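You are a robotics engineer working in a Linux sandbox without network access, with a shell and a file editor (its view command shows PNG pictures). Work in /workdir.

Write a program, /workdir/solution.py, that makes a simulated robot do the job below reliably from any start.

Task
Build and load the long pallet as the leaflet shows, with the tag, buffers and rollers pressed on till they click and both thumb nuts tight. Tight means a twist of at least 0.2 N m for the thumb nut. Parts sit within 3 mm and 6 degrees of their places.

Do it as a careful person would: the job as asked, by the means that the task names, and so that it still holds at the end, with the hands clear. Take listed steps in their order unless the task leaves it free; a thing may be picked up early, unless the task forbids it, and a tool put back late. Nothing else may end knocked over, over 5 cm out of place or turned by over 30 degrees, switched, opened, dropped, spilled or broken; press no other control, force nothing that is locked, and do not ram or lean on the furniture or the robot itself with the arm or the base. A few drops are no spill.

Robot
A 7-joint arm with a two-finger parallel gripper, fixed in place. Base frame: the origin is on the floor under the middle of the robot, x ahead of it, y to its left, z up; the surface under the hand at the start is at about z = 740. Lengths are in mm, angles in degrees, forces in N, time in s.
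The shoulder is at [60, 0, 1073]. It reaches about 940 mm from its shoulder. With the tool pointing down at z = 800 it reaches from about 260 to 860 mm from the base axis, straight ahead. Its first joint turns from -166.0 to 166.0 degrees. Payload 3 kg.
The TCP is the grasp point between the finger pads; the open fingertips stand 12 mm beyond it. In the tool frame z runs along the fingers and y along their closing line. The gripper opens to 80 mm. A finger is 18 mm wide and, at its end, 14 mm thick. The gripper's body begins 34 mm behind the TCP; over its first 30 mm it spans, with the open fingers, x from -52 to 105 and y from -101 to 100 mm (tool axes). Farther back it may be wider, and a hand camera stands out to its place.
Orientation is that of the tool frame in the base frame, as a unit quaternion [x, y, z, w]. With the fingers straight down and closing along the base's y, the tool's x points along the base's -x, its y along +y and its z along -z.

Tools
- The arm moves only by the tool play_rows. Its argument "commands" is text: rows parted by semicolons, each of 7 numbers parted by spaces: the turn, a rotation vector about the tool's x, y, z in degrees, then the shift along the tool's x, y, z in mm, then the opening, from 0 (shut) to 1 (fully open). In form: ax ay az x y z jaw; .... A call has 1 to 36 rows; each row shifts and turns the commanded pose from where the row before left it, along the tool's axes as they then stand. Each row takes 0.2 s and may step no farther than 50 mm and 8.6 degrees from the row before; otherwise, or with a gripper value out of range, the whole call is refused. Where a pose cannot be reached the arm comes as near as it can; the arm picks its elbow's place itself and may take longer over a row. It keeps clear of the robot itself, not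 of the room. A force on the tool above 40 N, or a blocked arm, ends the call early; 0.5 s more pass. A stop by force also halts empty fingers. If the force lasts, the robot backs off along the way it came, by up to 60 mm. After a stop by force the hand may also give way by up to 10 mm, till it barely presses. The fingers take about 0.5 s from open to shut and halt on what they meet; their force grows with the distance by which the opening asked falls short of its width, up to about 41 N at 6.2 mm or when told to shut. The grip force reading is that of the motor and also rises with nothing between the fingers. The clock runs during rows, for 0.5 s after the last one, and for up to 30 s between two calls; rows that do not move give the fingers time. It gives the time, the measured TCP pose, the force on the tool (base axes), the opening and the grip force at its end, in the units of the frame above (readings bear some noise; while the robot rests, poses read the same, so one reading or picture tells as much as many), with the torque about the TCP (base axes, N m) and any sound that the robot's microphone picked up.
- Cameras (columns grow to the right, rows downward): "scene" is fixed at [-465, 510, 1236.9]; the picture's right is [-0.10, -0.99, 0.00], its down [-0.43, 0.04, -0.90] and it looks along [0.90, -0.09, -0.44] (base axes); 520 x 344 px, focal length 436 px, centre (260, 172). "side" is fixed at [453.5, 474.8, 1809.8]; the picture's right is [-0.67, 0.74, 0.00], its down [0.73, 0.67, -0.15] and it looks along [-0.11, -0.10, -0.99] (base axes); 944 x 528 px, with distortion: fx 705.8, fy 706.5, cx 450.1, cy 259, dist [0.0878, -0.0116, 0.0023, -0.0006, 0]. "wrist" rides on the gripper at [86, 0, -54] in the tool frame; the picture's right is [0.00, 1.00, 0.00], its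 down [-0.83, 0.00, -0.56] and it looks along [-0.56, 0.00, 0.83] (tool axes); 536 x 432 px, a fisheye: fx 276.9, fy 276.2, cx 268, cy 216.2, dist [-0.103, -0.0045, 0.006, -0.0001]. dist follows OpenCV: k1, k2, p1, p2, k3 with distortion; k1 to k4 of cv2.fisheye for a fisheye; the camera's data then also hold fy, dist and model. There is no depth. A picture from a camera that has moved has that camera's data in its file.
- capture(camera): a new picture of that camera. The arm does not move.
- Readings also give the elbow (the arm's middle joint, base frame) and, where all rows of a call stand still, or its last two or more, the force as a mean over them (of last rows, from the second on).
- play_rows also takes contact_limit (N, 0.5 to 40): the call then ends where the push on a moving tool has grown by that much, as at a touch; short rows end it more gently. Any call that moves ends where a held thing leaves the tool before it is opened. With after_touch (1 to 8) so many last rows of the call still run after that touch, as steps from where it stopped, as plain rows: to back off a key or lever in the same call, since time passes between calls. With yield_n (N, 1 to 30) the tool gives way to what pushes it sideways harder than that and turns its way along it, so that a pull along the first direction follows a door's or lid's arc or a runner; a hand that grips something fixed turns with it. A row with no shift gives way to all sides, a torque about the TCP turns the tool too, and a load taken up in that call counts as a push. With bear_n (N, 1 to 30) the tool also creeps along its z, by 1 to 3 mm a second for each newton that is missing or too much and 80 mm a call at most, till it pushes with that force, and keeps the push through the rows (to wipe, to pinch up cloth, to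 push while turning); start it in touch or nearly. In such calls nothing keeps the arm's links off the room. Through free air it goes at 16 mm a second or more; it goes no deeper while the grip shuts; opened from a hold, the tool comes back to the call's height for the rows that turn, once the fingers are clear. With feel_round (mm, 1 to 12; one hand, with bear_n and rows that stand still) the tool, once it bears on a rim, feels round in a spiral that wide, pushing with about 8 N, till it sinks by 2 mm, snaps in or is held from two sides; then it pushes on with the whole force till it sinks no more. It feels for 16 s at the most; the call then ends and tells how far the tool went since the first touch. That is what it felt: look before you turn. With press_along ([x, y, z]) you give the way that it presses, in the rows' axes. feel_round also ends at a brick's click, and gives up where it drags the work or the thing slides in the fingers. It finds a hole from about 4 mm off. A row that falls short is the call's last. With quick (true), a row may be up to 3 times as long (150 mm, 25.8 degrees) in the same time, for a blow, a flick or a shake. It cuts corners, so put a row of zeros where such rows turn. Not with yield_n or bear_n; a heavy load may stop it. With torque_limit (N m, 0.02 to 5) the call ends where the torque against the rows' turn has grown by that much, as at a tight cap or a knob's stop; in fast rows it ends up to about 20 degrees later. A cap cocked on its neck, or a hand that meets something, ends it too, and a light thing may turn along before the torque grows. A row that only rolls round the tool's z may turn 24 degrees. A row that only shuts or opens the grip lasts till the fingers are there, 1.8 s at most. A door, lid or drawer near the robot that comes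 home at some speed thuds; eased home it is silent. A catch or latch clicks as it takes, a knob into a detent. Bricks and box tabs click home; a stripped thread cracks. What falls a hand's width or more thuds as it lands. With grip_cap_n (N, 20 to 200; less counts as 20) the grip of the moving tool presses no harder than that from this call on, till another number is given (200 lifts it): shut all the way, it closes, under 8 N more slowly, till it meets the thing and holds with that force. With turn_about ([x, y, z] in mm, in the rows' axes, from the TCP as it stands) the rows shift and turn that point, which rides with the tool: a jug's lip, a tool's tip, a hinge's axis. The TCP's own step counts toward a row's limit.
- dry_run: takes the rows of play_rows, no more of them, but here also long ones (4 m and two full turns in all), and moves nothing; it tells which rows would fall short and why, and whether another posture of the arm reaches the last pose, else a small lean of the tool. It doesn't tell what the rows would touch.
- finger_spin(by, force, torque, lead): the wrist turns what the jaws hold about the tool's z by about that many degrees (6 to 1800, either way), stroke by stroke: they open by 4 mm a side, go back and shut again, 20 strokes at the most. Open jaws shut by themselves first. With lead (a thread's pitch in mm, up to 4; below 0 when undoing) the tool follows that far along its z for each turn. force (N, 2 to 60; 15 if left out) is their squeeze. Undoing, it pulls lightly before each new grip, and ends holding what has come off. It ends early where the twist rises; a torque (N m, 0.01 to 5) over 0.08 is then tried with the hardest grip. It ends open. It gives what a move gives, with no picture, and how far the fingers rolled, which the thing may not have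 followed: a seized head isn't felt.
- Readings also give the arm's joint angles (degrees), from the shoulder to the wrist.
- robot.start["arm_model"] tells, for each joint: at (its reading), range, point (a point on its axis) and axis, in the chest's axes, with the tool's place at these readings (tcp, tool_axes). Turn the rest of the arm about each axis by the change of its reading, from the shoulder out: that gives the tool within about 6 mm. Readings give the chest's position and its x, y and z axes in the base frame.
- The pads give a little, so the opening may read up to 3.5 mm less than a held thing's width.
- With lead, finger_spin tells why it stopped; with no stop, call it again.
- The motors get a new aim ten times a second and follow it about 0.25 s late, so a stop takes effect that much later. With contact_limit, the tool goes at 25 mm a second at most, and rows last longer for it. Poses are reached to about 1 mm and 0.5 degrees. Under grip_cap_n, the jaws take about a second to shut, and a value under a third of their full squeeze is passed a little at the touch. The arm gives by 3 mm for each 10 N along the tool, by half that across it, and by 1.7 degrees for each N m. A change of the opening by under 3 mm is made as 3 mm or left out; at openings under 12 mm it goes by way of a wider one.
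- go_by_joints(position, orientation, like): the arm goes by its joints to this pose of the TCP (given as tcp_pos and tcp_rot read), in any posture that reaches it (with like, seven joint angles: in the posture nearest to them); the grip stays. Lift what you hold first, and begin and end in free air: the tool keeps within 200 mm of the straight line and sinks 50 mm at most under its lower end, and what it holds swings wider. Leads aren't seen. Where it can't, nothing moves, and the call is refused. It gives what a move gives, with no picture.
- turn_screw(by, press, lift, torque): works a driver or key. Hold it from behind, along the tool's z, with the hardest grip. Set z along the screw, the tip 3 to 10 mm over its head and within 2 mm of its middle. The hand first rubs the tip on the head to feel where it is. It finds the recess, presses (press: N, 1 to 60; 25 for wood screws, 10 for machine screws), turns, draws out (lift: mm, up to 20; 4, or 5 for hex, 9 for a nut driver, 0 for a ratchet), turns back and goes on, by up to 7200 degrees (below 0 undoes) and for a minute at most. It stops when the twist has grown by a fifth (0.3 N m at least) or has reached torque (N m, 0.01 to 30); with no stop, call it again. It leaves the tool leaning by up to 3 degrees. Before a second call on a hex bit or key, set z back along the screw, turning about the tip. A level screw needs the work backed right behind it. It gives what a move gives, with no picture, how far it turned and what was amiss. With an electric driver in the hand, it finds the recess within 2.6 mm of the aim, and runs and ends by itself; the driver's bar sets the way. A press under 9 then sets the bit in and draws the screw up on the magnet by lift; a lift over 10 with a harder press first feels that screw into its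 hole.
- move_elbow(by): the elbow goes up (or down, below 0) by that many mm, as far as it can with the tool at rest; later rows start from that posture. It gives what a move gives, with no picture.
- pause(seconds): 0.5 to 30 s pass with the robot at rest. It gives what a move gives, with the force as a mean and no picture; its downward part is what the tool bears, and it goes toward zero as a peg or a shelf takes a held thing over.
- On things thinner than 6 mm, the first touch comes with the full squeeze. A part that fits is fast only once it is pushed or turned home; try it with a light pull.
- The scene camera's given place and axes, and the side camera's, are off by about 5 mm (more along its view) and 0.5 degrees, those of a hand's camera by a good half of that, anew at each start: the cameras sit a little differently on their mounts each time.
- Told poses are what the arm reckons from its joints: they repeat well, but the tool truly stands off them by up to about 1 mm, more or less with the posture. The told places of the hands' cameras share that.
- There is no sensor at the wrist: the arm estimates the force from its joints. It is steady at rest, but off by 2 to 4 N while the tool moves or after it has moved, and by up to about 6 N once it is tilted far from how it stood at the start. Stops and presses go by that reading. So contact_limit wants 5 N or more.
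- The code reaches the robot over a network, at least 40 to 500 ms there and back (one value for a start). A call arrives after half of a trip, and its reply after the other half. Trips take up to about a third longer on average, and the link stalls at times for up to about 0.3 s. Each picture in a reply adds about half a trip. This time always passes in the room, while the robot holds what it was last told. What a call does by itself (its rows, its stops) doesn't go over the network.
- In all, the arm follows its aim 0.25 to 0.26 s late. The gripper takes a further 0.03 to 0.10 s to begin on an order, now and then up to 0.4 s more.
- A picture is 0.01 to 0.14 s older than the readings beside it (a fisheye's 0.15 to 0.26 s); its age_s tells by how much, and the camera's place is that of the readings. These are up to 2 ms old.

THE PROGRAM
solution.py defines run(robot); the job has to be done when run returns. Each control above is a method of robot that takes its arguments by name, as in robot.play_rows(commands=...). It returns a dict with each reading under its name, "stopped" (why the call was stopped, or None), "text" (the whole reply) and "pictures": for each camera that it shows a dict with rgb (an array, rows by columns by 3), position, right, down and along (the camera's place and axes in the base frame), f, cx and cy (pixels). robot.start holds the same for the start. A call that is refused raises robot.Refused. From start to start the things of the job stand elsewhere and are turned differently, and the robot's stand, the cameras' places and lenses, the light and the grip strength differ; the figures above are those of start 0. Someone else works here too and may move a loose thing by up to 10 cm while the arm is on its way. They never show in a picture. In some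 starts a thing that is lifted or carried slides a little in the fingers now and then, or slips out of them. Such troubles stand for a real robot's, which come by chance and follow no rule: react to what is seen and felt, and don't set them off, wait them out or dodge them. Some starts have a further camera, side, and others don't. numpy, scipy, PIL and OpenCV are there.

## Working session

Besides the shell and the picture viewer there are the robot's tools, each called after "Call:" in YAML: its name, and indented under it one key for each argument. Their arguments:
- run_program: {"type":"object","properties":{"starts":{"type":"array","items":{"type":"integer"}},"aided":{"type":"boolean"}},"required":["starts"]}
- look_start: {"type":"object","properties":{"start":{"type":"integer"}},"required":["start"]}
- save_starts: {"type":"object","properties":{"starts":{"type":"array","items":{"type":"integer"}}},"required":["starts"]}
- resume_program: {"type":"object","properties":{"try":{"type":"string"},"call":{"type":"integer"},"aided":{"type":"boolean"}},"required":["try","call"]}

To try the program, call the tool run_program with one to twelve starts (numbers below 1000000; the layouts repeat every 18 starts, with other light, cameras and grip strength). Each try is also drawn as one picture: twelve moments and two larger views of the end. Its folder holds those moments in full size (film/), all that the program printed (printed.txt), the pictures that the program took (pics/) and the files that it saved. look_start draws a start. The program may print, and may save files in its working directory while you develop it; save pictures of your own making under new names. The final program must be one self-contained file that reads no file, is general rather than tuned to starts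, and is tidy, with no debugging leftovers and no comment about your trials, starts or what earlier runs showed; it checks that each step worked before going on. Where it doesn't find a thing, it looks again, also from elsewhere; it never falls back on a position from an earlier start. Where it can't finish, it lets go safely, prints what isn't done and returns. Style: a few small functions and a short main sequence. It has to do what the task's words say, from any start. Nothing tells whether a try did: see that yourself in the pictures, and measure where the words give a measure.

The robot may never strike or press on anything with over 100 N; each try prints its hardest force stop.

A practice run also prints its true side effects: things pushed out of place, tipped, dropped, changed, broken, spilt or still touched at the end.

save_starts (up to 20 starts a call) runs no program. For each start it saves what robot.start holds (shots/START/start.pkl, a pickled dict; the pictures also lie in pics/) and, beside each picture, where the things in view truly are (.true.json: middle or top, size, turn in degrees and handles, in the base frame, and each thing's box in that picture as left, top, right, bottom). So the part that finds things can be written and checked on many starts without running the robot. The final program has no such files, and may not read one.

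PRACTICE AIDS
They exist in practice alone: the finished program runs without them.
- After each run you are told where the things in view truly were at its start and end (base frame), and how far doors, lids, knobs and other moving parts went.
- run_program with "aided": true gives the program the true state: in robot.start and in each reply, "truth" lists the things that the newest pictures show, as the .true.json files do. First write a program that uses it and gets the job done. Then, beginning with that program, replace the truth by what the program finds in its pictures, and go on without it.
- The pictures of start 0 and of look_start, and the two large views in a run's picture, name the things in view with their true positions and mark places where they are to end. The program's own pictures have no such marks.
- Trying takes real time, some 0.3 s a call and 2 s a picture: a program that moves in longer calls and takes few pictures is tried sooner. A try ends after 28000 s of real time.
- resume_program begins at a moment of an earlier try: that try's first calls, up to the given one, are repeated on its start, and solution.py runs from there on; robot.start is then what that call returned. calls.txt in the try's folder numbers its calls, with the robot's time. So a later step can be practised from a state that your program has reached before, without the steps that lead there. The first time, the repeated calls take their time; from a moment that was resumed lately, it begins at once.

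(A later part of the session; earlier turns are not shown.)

```bash
cd /workdir && ls -la src dev && cat build.sh && wc -l src/*
```

```text
dev:
total 84
drwxr-xr-x  2 agent agent 4096 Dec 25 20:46 .
drwxr-xr-x 10 agent agent 4096 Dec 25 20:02 ..
-rw-r--r--  1 agent agent 2146 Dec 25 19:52 base.py
-rw-r--r--  1 agent agent 2228 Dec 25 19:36 cam.py
-rw-r--r--  1 agent agent  796 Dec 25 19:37 exp1.py
-rw-r--r--  1 agent agent  568 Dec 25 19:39 exp2.py
-rw-r--r--  1 agent agent 1567 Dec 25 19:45 exp3.py
-rw-r--r--  1 agent agent 1103 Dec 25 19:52 exp4.py
-rw-r--r--  1 agent agent  288 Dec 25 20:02 exp5.py
-rw-r--r--  1 agent agent 4572 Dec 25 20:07 exp6.py
-rw-r--r--  1 agent agent  256 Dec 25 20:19 exp7.py
-rw-r--r--  1 agent agent 4348 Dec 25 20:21 exp8.py
-rw-r--r--  1 agent agent  354 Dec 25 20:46 exp9.py
-rw-r--r--  1 agent agent 2801 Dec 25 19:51 geo.py
-rw-r--r--  1 agent agent 1499 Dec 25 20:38 lib.py
-rw-r--r--  1 agent agent 1758 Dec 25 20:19 rec.py
-rw-r--r--  1 agent agent  887 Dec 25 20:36 sheet.py
-rw-r--r--  1 agent agent 5822 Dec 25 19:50 vis.py

src:
total 56
drwxr-xr-x  2 agent agent  4096 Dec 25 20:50 .
drwxr-xr-x 10 agent agent  4096 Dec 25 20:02 ..
-rw-r--r--  1 agent agent  4948 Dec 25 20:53 10_geometry.py
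-rw-r--r--  1 agent agent  5571 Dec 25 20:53 20_shapes.py
-rw-r--r--  1 agent agent  5165 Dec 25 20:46 30_pictures.py
-rw-r--r--  1 agent agent  3846 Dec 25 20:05 40_arm.py
-rw-r--r--  1 agent agent  4836 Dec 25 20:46 50_find.py
-rw-r--r--  1 agent agent 11502 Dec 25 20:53 55_bench.py
#!/bin/bash
cd /workdir
cat src/*.py > solution.py
if [ -n "$1" ]; then cat dev/rec.py "$@" >> solution.py; fi
python3 -m py_compile solution.py
  142 src/10_geometry.py
  124 src/20_shapes.py
  105 src/30_pictures.py
   91 src/40_arm.py
   95 src/50_find.py
  221 src/55_bench.py
  778 total
```

```bash
cd /workdir && cat src/00* src/10_geometry.py src/20_shapes.py
```

```text
"""Builds and loads the long pallet, guided by edge models fitted to wrist pictures.

Lengths are in mm and angles in degrees. Poses are 4x4 matrices, in the base frame unless said.
"""
from dataclasses import dataclass, replace

import cv2
import numpy as np
from numpy.linalg import inv, norm
from scipy.spatial.transform import Rotation

UP = np.array([0.0, 0.0, 1.0])


class Trouble(Exception):
    """A step did not work."""


# ---------------------------------------------------------------- geometry

def frame(pos=(0, 0, 0), turn=(0, 0, 0)):
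    """The pose with this position and rotation vector."""
    T = np.eye(4)
    T[:3, :3] = cv2.Rodrigues(np.radians(np.asarray(turn, float)))[0]
    T[:3, 3] = pos
    return T


def spin(angle):
    return frame(turn=(0, 0, angle))


def at(T, points):
    return np.asarray(points, float) @ T[:3, :3].T + T[:3, 3]


def shifted(T, by):
    return frame(by) @ T


def turn_of(T):
    return Rotation.from_matrix(T[:3, :3]).as_rotvec(degrees=True)


def bearing(v):
    return np.degrees(np.arctan2(v[1], v[0]))


def angle_between(a, b):
    return np.degrees(np.arctan2(norm(np.cross(a, b)), np.dot(a, b)))


def rect(w, h, x=0.0, y=0.0):
    return np.array([(-1, -1), (1, -1), (1, 1), (-1, 1)]) * (w / 2, h / 2) + (x, y)


def disc(d, x=0.0, y=0.0, n=24):
    a = np.arange(n) * 2 * np.pi / n
    return np.stack([np.cos(a), np.sin(a)], 1) * d / 2 + (x, y)


def grid(*axes):
    return np.stack(np.meshgrid(*axes, indexing="ij"), -1)


class Shape:
    """Convex prisms and marks on their faces, with their edges sampled into points."""

    def __init__(self, step=2.0):
        self.step = step
        self.solids = []
        self.edges = np.zeros((0, 13))  # point, direction, normals of both faces, sharpness

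    def _edge(self, a, b, one, two, sharp, T):
        count = max(1, int(norm(b - a) / self.step))
        points = at(T, a + np.outer((np.arange(count) + 0.5) / count, b - a))
        axes = np.array([(b - a) / norm(b - a), one, two]) @ T[:3, :3].T
        rows = np.c_[points, np.tile(np.r_[axes.ravel(), sharp], (count, 1))]
        self.edges = np.vstack([self.edges, rows])

    def mark(self, outline, z, facing=1):
        for a, b in zip(outline, np.roll(outline, -1, 0)):
            self._edge(np.r_[a, z], np.r_[b, z], facing * UP, facing * UP, True, np.eye(4))
        return self

    def bore(self, d, height, x=0.0, y=0.0):
        return self.mark(disc(d, x, y, 16), height).mark(disc(d, x, y, 16), 0, -1)

    def solid(self, rings, T=np.eye(4), foot=True, sides=True):
        """Adds the convex solid through the rings, (outline, z) from the lowest up."""
        p = np.array([np.c_[outline, np.full(len(outline), z)] for outline, z in rings])
        along = np.roll(p, -1, 1) - p
        faces = np.cross(along[:-1], p[1:] - p[:-1])
        faces /= norm(faces, axis=2)[..., None]
        for k, i in np.ndindex(p.shape[:2]):
            last = k == len(faces)
            below, above = faces[k - 1, i] if k else -UP, UP if last else faces[k, i]
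            if k or foot:
                self._edge(p[k, i], p[k, i] + along[k, i], below, above, last or not k, T)
            if sides and not last:
                self._edge(p[k, i], p[k + 1, i], above, faces[k, i - 1], above @ faces[k, i - 1] < 0.7, T)
        normals = np.vstack([*faces, UP, -UP]) @ T[:3, :3].T
        offsets = np.r_[(faces * p[:-1]).sum(2).ravel(), p[-1, 0, 2], -p[0, 0, 2]] + normals @ T[:3, 3]
        self.solids.append((normals, offsets, at(T, p.reshape(-1, 3))))
        return self

    def prism(self, outline, low, high, T=np.eye(4), **edges):
        return self.solid([(outline, low), (outline, high)], T, **edges)

    def lathe(self, *profile, n=24):
        """Adds a round solid given as (diameter, z)."""
        return self.solid([(disc(d, n=n), z) for d, z in profile])

    def corners(self):
        return np.vstack([corners for _, _, corners in self.solids])

    def size(self):
        return np.ptp(self.corners(), axis=0)

    def middle(self):
        return self.corners().min(0) + self.size() / 2

    def plus(self, other):
        both = Shape(self.step)
        both.solids, both.edges = self.solids + other.solids, np.vstack([self.edges, other.edges])
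        return both

    def hides(self, points, eye):
        hidden = np.zeros(len(points), bool)
        for normals, offsets, _ in self.solids:
            rate = (eye - points) @ normals.T
            t = (offsets - 0.15 - points @ normals.T) / np.where(np.abs(rate) < 1e-9, 1e-9, rate)
            hidden |= np.where(rate < -1e-9, t, 0).max(1) < np.where(rate >= -1e-9, t, 1).min(1)
        return hidden

    def seen_edges(self, eye):
        e = self.edges
        sight = eye - e[:, :3]
        one, two = (sight * e[:, 6:9]).sum(1) > 0, (sight * e[:, 9:12]).sum(1) > 0
        e = e[np.where(e[:, 12] > 0, one | two, one != two)]
        return e[~self.hides(e[:, :3], eye), :6]



# ---------------------------------------------------------------- the kit

PLATE_SIZE = (260, 132)
BOARD_SIZE, BOARD_MIDDLE = (700, 270), (0, -35)  # the kit board under the pallet, in the pallet's frame
BOARD_TOP, TABLE_TOP = -18.0, -26.0
BOARD_TINT, TABLE_TINT = (0, 0, -0.1), (-0.25, 0.24, -0.5)
LEAFLET_SIZE, LEAFLET_LEAN = (420, 297), 25
NUT_DOWN, THREAD_PITCH, NUT_TWIST = 11.0, 1.25, 0.3
FINGERTIP = 11.7


def pallet_shape():
    """The plate, with the origin in the middle of its top and y toward its back."""
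    s = Shape(3).prism(rect(*PLATE_SIZE), -12, 0, foot=False, sides=False)
    s.mark(disc(21, -94), 0).mark(rect(30, 12, 40, -58), 0).prism(rect(25.2, 11.2, -40, -60), 0, 9)
    for j in (-1, 1):
        s.mark(disc(8.5, -62, 29 * j, 16), 0).prism(disc(7.8, 62, 29 * j, 16), 0, 24.3, foot=False)
        for i in (-1, 1):
            s.prism(disc(6.6, 114 * i, 50 * j, 16), 0, 18, foot=False)
            s.prism(disc(13.7, 114 * i, 50 * j, 16), 0, 1.8, foot=False, sides=False)
            s.prism(disc(3.8, 122 * i, 10 * j, 12), 0, 13, foot=False)
    return s


def tag_shape():
    return Shape(1.5).lathe((20, 0), (20, 19), (18, 20)).mark(disc(13.4), 20).mark(disc(11.4), 20)


def buffer_shape():
    return Shape().prism(rect(16, 36), 0, 18).bore(5.5, 18, 0, 10).bore(5.5, 18, 0, -10)


def roller_shape():
    return Shape(1.5).lathe((22, 0), (22, 14)).bore(8, 14)


def flag_shape():
    arc = [(9.5 * np.cos(a), 30 + 9.5 * np.sin(a)) for a in np.linspace(0, np.pi, 13)]
    return Shape(1.5).prism(np.array([(-9.5, 0), (9.5, 0), *arc]), -2.5, 2.5, frame(turn=(90, 0, 0)))


def dowel_shape():
    return Shape(1.5).lathe((6.2, 0), (8, 0.9), (8, 33.1), (6.2, 34), n=16)


def block_shape():
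    s = Shape(3).prism(rect(150, 38), 0, 11).bore(8.6, 11, 62).bore(8.6, 11, -62)
    for i in (-1, 1):
        s.prism(rect(95, 2.8, 0, 17.1 * i), 11, 16, foot=False, sides=False)
        s.prism(rect(2.8, 31.4, 46.1 * i), 11, 16, sides=False)
    return s


def nut_shape():
    return Shape(1.5).lathe((16, 0), (16, 6)).lathe((26, 6), (26, 16)).bore(8.4, 16)


def strip_shape():
    s = Shape().prism(rect(88, 30), 0, 16)
    for x in (np.arange(12) - 5.5) * 7.2:
        s.mark(disc(3.9, x, 9.5, 6), 16).mark(disc(3.9, x, -9.5, 6), 16)
    return s


def finger_shape(width, grow=0.0):
    """Both fingers in the tool frame, at this opening."""
    s = Shape(4)
    for side in (frame(turn=(0, -90, 0)), spin(180) @ frame(turn=(0, -90, 0))):
        tip = np.array([(-7.0, 0), (FINGERTIP, 0), (FINGERTIP, 14.3), (-7, 14.3)])
        shank = np.array([(-36.0, 12), (-23, 12), (-7, 5), (-7, 14.3), (-23, 26), (-36, 26)])
        for outline in (tip, shank):
            s.prism(outline + (0, width / 2), -9 - grow, 9 + grow, side)
    return s


def hand_shape():
    """The gripper's body, its camera and the flange, in the tool frame."""
    s = Shape(6).prism(rect(41, 202), -100, -34).prism(disc(88), -260, -100).prism(disc(56, -43, -43), -138, -103)
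    camera = np.array([(30.0, -94), (86, -86), (105, -64), (95, -46), (30, -84)])
    return s.prism(rect(22, 34, -41), -82, -40).prism(camera, -17, 17, frame(turn=(90, 0, 0)))


@dataclass(eq=False)
class Kind:
    """A kind of part. Its frame has the origin in the middle of its foot, and z up as it is fitted."""
    name: str
    shape: Shape
    tint: tuple  # redness, blueness and brightness against the board's colour
    seats: list  # its places on the pallet
    mouth: float  # the height of its foot over the pallet at which it begins to go on or in
    tip: float  # how far the fingertips keep above its foot
    rests: tuple = ()  # turns that lay it on its other sides
    is_round: bool = False
    flips: bool = False  # both ends are alike
    clicks: bool = False
    stand: Shape = None  # the holder that it comes in

    def turns(self):
        """The turns that leave it looking the same."""
        spins = [spin(a) for a in range(0, 360, 15 if self.is_round else 180)]
        flip = frame((0, 0, self.shape.size()[2]), (0, 180, 0))
        return spins + [flip @ S for S in spins if self.flips]


PALLET, HAND = pallet_shape(), hand_shape()
BOARD = Shape(1000).prism(rect(*BOARD_SIZE, *BOARD_MIDDLE), TABLE_TOP, BOARD_TOP)
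SIDE, END, OVER = (0, 90, 0), (90, 0, 0), (0, 180, 0)
TAG = Kind("tag", tag_shape(), (0.11, -0.64, -0.25), [(-94, 0, -7)], 0, 9, (SIDE, OVER), is_round=True, clicks=True)
BUFFER = Kind("buffer", buffer_shape(), (0.72, 0.1, -0.85), [(-122, 0, 0), (122, 0, 0)], 13, 5.5, (SIDE, END),
              flips=True, clicks=True)
ROLLER = Kind("roller", roller_shape(), (-0.03, 0.06, 0.1), [(x, y, 2) for y in (50, -50) for x in (-114, 114)], 18, 3,
              (SIDE,), is_round=True, flips=True, clicks=True)
FLAG = Kind("flag", flag_shape(), (-0.08, 0.2, -0.7), [(-40, -60, 0)], 9, 14, (END, SIDE),
            stand=Shape().prism(rect(26, 12), 0, 9))
DOWEL = Kind("dowel", dowel_shape(), (-0.04, 0.12, -0.45), [(-62, 29, -10), (-62, -29, -10)], 0, 18, (SIDE,),
             is_round=True, flips=True, stand=Shape().lathe((18, 0), (18, 15)))
BLOCK = Kind("nest block", block_shape(), (-0.08, 0.22, -0.9), [(0, 29, 0), (0, -29, 0)], 24.3, 2.5)
NUT = Kind("thumb nut", nut_shape(), (0.13, -0.38, -0.4), [(62, 29, 20), (62, -29, 20)], 24.3, 7.5,
           (SIDE, OVER, (0, 50, 0)), is_round=True)
BLUE = Kind("blue strip", strip_shape(), (-0.33, 0.45, -0.7), [(0, 29, 11)], 16, 7.5)
ORANGE = Kind("orange strip", strip_shape(), (0.38, -0.19, -0.55), [(0, -29, 11)], 16, 7.5)
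STEPS = (TAG, BUFFER, ROLLER, FLAG, DOWEL, BLOCK, NUT, BLUE, ORANGE)cat: 'src/00*': No such file or directory
```

```bash
cd /workdir && cat src/30_pictures.py src/40_arm.py src/50_find.py
```

```text
# ---------------------------------------------------------------- pictures

class View:
    """A wrist picture. `told` is the camera's pose as told, `eye` as calibrated."""

    def __init__(self, picture, correction=np.eye(4), covers=()):
        self.rgb = cv2.GaussianBlur(picture["rgb"].astype(np.float32), (0, 0), 0.6)
        self.focal = np.array([picture["f"], picture.get("fy", picture["f"])])
        self.centre = np.array([picture["cx"], picture["cy"]])
        self.lens = np.r_[np.asarray(picture["dist"], float)[::-1], 1]
        u, _, vt = np.linalg.svd(np.array([picture["right"], picture["down"], picture["along"]], float).T)
        self.told = frame(picture["position"])
        self.told[:3, :3] = u @ vt
        self.eye = self.told @ correction
        self.covers = list(covers)  # (shape, pose) of what is known to stand in the way

    def pixels(self, q):
        """Where points given in the camera's frame show."""
        r = np.hypot(q[..., 0], q[..., 1]) + 1e-9
        t = np.arctan2(r, q[..., 2])
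        return q[..., :2] * (t * np.polyval(self.lens, t * t) / r)[..., None] * self.focal + self.centre

    def colours(self, px):
        px = px.astype(np.float32)
        return cv2.remap(self.rgb, px[..., 0], px[..., 1], cv2.INTER_LINEAR, borderMode=cv2.BORDER_REPLICATE)

    def shows(self, q, covers=()):
        """Which points (camera frame) lie within the lens's circle, above the hand and behind no cover."""
        px = self.pixels(q)
        x, y = np.moveaxis(px - self.centre, -1, 0)
        shown = (np.hypot(x, y) < 258) & (px[..., 1] > 6) & (y < 180 - x * x / 620) & (q[..., 2] > 0)
        for shape, pose in [*self.covers, *covers]:
            T = inv(pose) @ self.eye
            shown[shown] = ~shape.hides(at(T, q[shown]), T[:3, 3])
        return shown

    def onto(self, points):
        """The colours seen at a sheet of points, and which of them are in view."""
        q = at(inv(self.eye), points)
        return self.colours(self.pixels(q)), self.shows(q)


def match_edges(view, shape, T, reach, covers):
    """For the shape's edges at T (camera frame): points, the pixels found for them, normals, strengths."""
    e = shape.seen_edges(inv(T)[:3, 3])
    e = e[view.shows(at(T, e[:, :3]), covers)]
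    if not len(e):
        return np.zeros((0, 3)), np.zeros((0, 2)), np.zeros((0, 2)), np.zeros(0)
    px = view.pixels(at(T, e[:, :3]))
    along = view.pixels(at(T, e[:, :3] + 0.1 * e[:, 3:])) - px
    along /= norm(along, axis=1)[:, None] + 1e-12
    normal = along[:, ::-1] * (-1, 1)
    s = np.arange(-np.ceil(2 * reach) - 2, np.ceil(2 * reach) + 3) / 2
    line = px[:, None] + s[:, None] * normal[:, None]
    colour = sum(view.colours(line + k * along[:, None]) for k in (-1, 0, 1)) / 3
    slope = norm(colour[:, 2:] - colour[:, :-2], axis=2) / (colour.mean((1, 2))[:, None] + 60)
    middle = slope[:, 1:-1]
    peak = np.where((middle >= slope[:, :-2]) & (middle > slope[:, 2:]), middle, 0)
    k = (np.sqrt(peak) * np.exp(-0.7 * (s[2:-2] / reach) ** 2)).argmax(1)
    i = np.arange(len(k))
    a, b, c = slope[i, k], slope[i, k + 1], slope[i, k + 2]
    found = s[k + 2] + 0.25 * np.clip((c - a) / (2 * b - a - c + 1e-9), -1, 1)
    return e[:, :3], px + found[:, None] * normal, normal, np.clip((peak[i, k] - 0.012) / 0.05, 0, 1)


def adjust(views, shape, poses, spread, reaches, covers=()):
    """Finds the x for which the shape at poses(x), one for each camera, lies on the pictures' edges.

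    Returns x and the share of the shape's edges that the pictures bear out.
    """
    spread = np.asarray(spread, float)
    x = np.zeros(len(spread))
    for reach in reaches:
        matches = [match_edges(v, shape, T, reach, covers) for v, T in zip(views, poses(x))]
        strength = np.concatenate([m[3] for m in matches])
        if len(strength) < 12:
            return x, 0.0

        def misses(y):
            return np.concatenate([((v.pixels(at(T, points)) - px) * normal).sum(1)
                                   for v, T, (points, px, normal, _) in zip(views, poses(y), matches)])

        miss = misses(x)
        J = np.stack([(misses(x + 1e-3 * unit) - miss) / 1e-3 for unit in np.eye(len(x))], 1)
        weight = strength
        for _ in range(6):
            step = -np.linalg.solve(J.T @ (J * weight[:, None]) + np.diag(spread ** -2),
                                    J.T @ (weight * miss) + x / spread ** 2)
            left = miss + J @ step
            weight = strength / (1 + (left / (0.4 * reach)) ** 2) ** 2
        x = x + step
    return x, float(np.mean(strength * np.exp(-(left / 0.8) ** 2)))


def fit(views, shape, pose, spread, reaches=(5, 3, 2, 1.5), covers=(), axes=np.eye(4)):
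    """Refines a pose. The spread tells how far it may shift along, and turn about, the given axes."""
    pivot = axes.copy()
    pivot[:3, 3] = at(pose, shape.middle())
    local = inv(pivot) @ pose
    to_camera = [inv(v.eye) @ pivot for v in views]
    x, quality = adjust(views, shape, lambda y: [T @ frame(y[:3], y[3:]) @ local for T in to_camera],
                        spread, reaches, covers)
    return pivot @ frame(x[:3], x[3:]) @ local, quality


# ---------------------------------------------------------------- the arm

SHOULDER = np.array([60.0, 0.0, 1073.0])
DOWN = frame(turn=(0, 180, 0))  # fingers down, the hand's camera looking toward +x
YAW_RANGE = (-110, 200)  # of the hand, against the arm's bearing


def hand_pose(pos, yaw, lean=0.0):
    """Fingers down, the camera looking toward `yaw` and the fingertips leaning that way."""
    return frame(pos, (0, 0, yaw)) @ DOWN @ frame(turn=(0, -lean, 0))


def slack(T):
    """How much farther the arm could stretch at this tool pose."""
    way = SHOULDER - at(T, (0, 0, -207))
    along = way @ T[:3, 2]
    return 719 - np.hypot(along, np.sqrt(way @ way - along ** 2) - 88)


def split_turn(T):
    """The tool's yaw against the arm's bearing, as the last joint takes it, and its lean after that yaw."""
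    _, _, z, w = Rotation.from_matrix((T @ DOWN)[:3, :3]).as_quat()
    yaw = 2 * np.degrees(np.arctan2(z, w))
    middle = np.mean(YAW_RANGE)
    relative = (yaw - bearing(T[:3, 3] - SHOULDER) - middle + 180) % 360 - 180 + middle
    return relative, turn_of(spin(-yaw) @ T @ DOWN)


def in_reach(T, spare=6.0):
    return slack(T) > spare and YAW_RANGE[0] < split_turn(T)[0] < YAW_RANGE[1] and \
        norm(at(T, (0, 0, -207))[:2] - SHOULDER[:2]) > 260


def between(A, B, step=45.0):
    """Poses from A to B, each one row from the last, that keep the last joint within its range."""
    (yaw_a, lean_a), (yaw_b, lean_b) = split_turn(A), split_turn(B)
    yaw_a, yaw_b = yaw_a + bearing(A[:3, 3] - SHOULDER), yaw_b + bearing(B[:3, 3] - SHOULDER)
    turn = abs(yaw_b - yaw_a) + norm(lean_b - lean_a)
    count = max(1, int(np.ceil(max(norm(B[:3, 3] - A[:3, 3]) / step, turn / 8.2))))
    return [frame(A[:3, 3] + f * (B - A)[:3, 3], (0, 0, yaw_a + f * (yaw_b - yaw_a)))
            @ frame(turn=lean_a + f * (lean_b - lean_a)) @ DOWN for f in np.arange(1, count + 1) / count]


class Arm:
    """Keeps the commanded pose (`aim`) and turns poses into rows."""

    def __init__(self, robot):
        self.robot = robot
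        self.read(robot.start)
        self.aim = self.pose
        self.opening = min(self.width, 80.0)
        self.correction = np.eye(4)
        self.mount = inv(self.pose) @ View(robot.start["pictures"]["wrist"]).told

    def read(self, reply):
        self.reply = reply
        self.pose = frame(reply["tcp_pos"], Rotation.from_quat(reply["tcp_rot"]).as_rotvec(degrees=True))
        self.width = reply["gripper_width"]

    def play(self, poses, **options):
        """Runs through the poses. Returns why the arm was stopped, or None."""
        for first in range(0, len(poses), 36):
            rows = []
            for T in poses[first:first + 36]:
                step = inv(self.aim) @ T
                rows.append(" ".join(f"{v:.4f}" for v in (*turn_of(step), *step[:3, 3], self.opening / 80)))
                self.aim = T
            self.read(self.robot.play_rows(commands="; ".join(rows), **options))
            if self.reply["stopped"] or "bear_n" in options or norm((self.aim - self.pose)[:3, 3]) > 15:
                self.aim = self.pose
                return self.reply["stopped"]
        return None

    def move(self, *targets, step=45.0, rest=0, **options):
        poses = [self.aim]
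        for T in targets:
            poses += between(poses[-1], T, step)
        return self.play(poses[1:] + [poses[-1]] * rest, **options)

    def grip(self, opening, **options):
        self.opening = float(np.clip(opening, 0, 80))
        self.play([self.aim] * 2, **options)
        return self.width

    def look(self, picture=None):
        view = View(picture or self.robot.capture(camera="wrist")["pictures"]["wrist"], self.correction)
        view.tool = view.told @ inv(self.mount)
        view.covers = [(finger_shape(self.width, 1.5), view.tool)]
        return view


# ---------------------------------------------------------------- finding the pallet

def warmth(rgb):
    """High on the beige board, low on the blue table."""
    return (rgb[..., 0] - rgb[..., 2]) / (rgb.sum(-1) + 30)


def pallet_guesses(view, table_z, cell=6.0):
    """Poses at which a grey plate lies on a beige board that lies on a blue table, best first."""
    middle = view.eye[:3, 3] + view.eye[:3, 2] * (table_z - view.eye[2, 3]) / view.eye[2, 2]
    span = np.arange(-100, 100) * cell
    points = grid(middle[0] + span, middle[1] + span, [table_z + 15])[:, :, 0]
    rgb, shown = view.onto(points)
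    shown = shown.astype(np.float32)
    warm = warmth(rgb) * shown
    layers = np.dstack([shown, warm, warm ** 2])
    guesses = []
    for yaw in range(0, 360, 4):
        local = at(spin(-yaw), grid(span[30:-29], span[30:-29], [0])[:, :, 0])[..., :2]
        plate = (np.abs(local) - (130, 66)).max(-1)
        board = (np.abs(local - BOARD_MIDDLE) - np.divide(BOARD_SIZE, 2)).max(-1)
        means, scatter = [], 1e-4
        for zone, least in ((plate < 0, 0.7), ((0 < plate) & (plate < 50) & (board < 0), 0.4),
                            ((0 < board) & (board < 30), 0.3)):
            sums = cv2.filter2D(layers, -1, (zone / zone.sum()).astype(np.float32), borderType=cv2.BORDER_CONSTANT)
            share = np.where(sums[..., 0] > least, sums[..., 0], np.nan)
            means.append(sums[..., 1] / share)
            scatter = scatter + np.abs(sums[..., 2] / share - means[-1] ** 2)
        score = np.nan_to_num(np.minimum(means[1] - means[0], means[0] - means[2]) / np.sqrt(scatter))
        best = np.unravel_index(score.argmax(), score.shape)
        guesses.append((score[best], frame((*points[best][:2], table_z - TABLE_TOP), (0, 0, yaw))))
    return [pose for score, pose in sorted(guesses, key=lambda g: -g[0])[:4] if score > 0]


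def spot_pallet(view, table_z):
    fits = [fit([view], PALLET, pose, (15, 15, 8, 0.3, 0.3, 4), (9, 7, 5, 3, 2, 1.5))
            for pose in pallet_guesses(view, table_z)]
    return max(fits, key=lambda f: f[1], default=(None, 0.0))


def nearest_in_reach(T):
    """The pose itself, or one moved toward the robot till the arm reaches it."""
    inward = (SHOULDER - T[:3, 3]) * (1, 1, 0)
    while slack(T) < 12:
        T = shifted(T, 5 * inward / norm(inward))
    return T


def over(pallet, pos, yaw=0.0, lean=0.0, roll=0.0):
    """A hand pose given in the pallet's frame; at yaw 0 the camera looks toward the pallet's back."""
    pose = hand_pose(at(pallet, pos), bearing(pallet[:3, 1]) + yaw, lean) @ frame(turn=(roll, 0, 0))
    return nearest_in_reach(pose)


def find_pallet(arm):
    """Looks from where the hand is, then round the robot; every find is checked from above."""
    table_z = 740.0
    scene = arm.robot.start["pictures"]["scene"]
    watched = scene["position"] + scene["along"] * (table_z - scene["position"][2]) / scene["along"][2]
    for turn in (None, 0, 35, -35, 70, -70):
        if turn is not None:
            yaw = bearing(watched - SHOULDER) + turn
            arm.move(hand_pose(at(frame(SHOULDER * (1, 1, 0), (0, 0, yaw)), (480, 0, 1070)), yaw), rest=1)
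        pallet, quality = spot_pallet(arm.look(), table_z)
        if quality < 0.3:
            continue
        yaw = bearing(pallet[:3, 3] - SHOULDER)
        arm.move(nearest_in_reach(hand_pose(at(frame(pallet[:3, 3], (0, 0, yaw)), (-50, 0, 210)), yaw)), rest=1)
        view = arm.look()
        pallet, quality = max((fit([view], PALLET, pallet @ spin(a), (10, 10, 8, 0.3, 0.3, 3), (9, 7, 5, 3, 2, 1.5))
                               for a in (0, 180)), key=lambda f: f[1])
        if quality > 0.45:
            return pallet
    raise Trouble("the pallet was not found")


def calibrate(arm, pallet):
    """Finds how the hand's camera truly sits from views of the pallet. Returns the pallet's pose."""
    views, mounts = [], []
    for pos, *angles in (((0, -5, 85), -80), ((-35, -10, 90), -10, 0, 22), ((0, -10, 80), 0, 20),
                         ((35, -10, 90), 10, 0, -22), ((0, -5, 85), 90), ((0, -60, 85), 160)):
        arm.move(over(pallet, pos, *angles), rest=2)
        views.append(arm.look())
        mounts.append(inv(arm.pose) @ views[-1].told)
    arm.mount = frame(np.mean(mounts, 0)[:3, 3], np.mean([turn_of(m) for m in mounts], 0))
    pallet = frame(pallet[:3, 3], (0, 0, bearing(pallet[:3, 0])))
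    x, quality = adjust(views, PALLET,
                        lambda y: [inv(v.told @ frame(y[6:9], y[9:])) @ pallet @ frame(y[:3], y[3:6]) for v in views],
                        (8, 8, 8, 1e-3, 1e-3, 1, 4, 4, 5, 0.5, 0.5, 0.5), (14, 11, 8, 6, 4, 3, 2, 1.5, 1.5))
    if quality < 0.45:
        raise Trouble("the hand's camera could not be calibrated")
    arm.correction = frame(x[6:9], x[9:])
    return pallet @ frame(x[:3], x[3:6])
```

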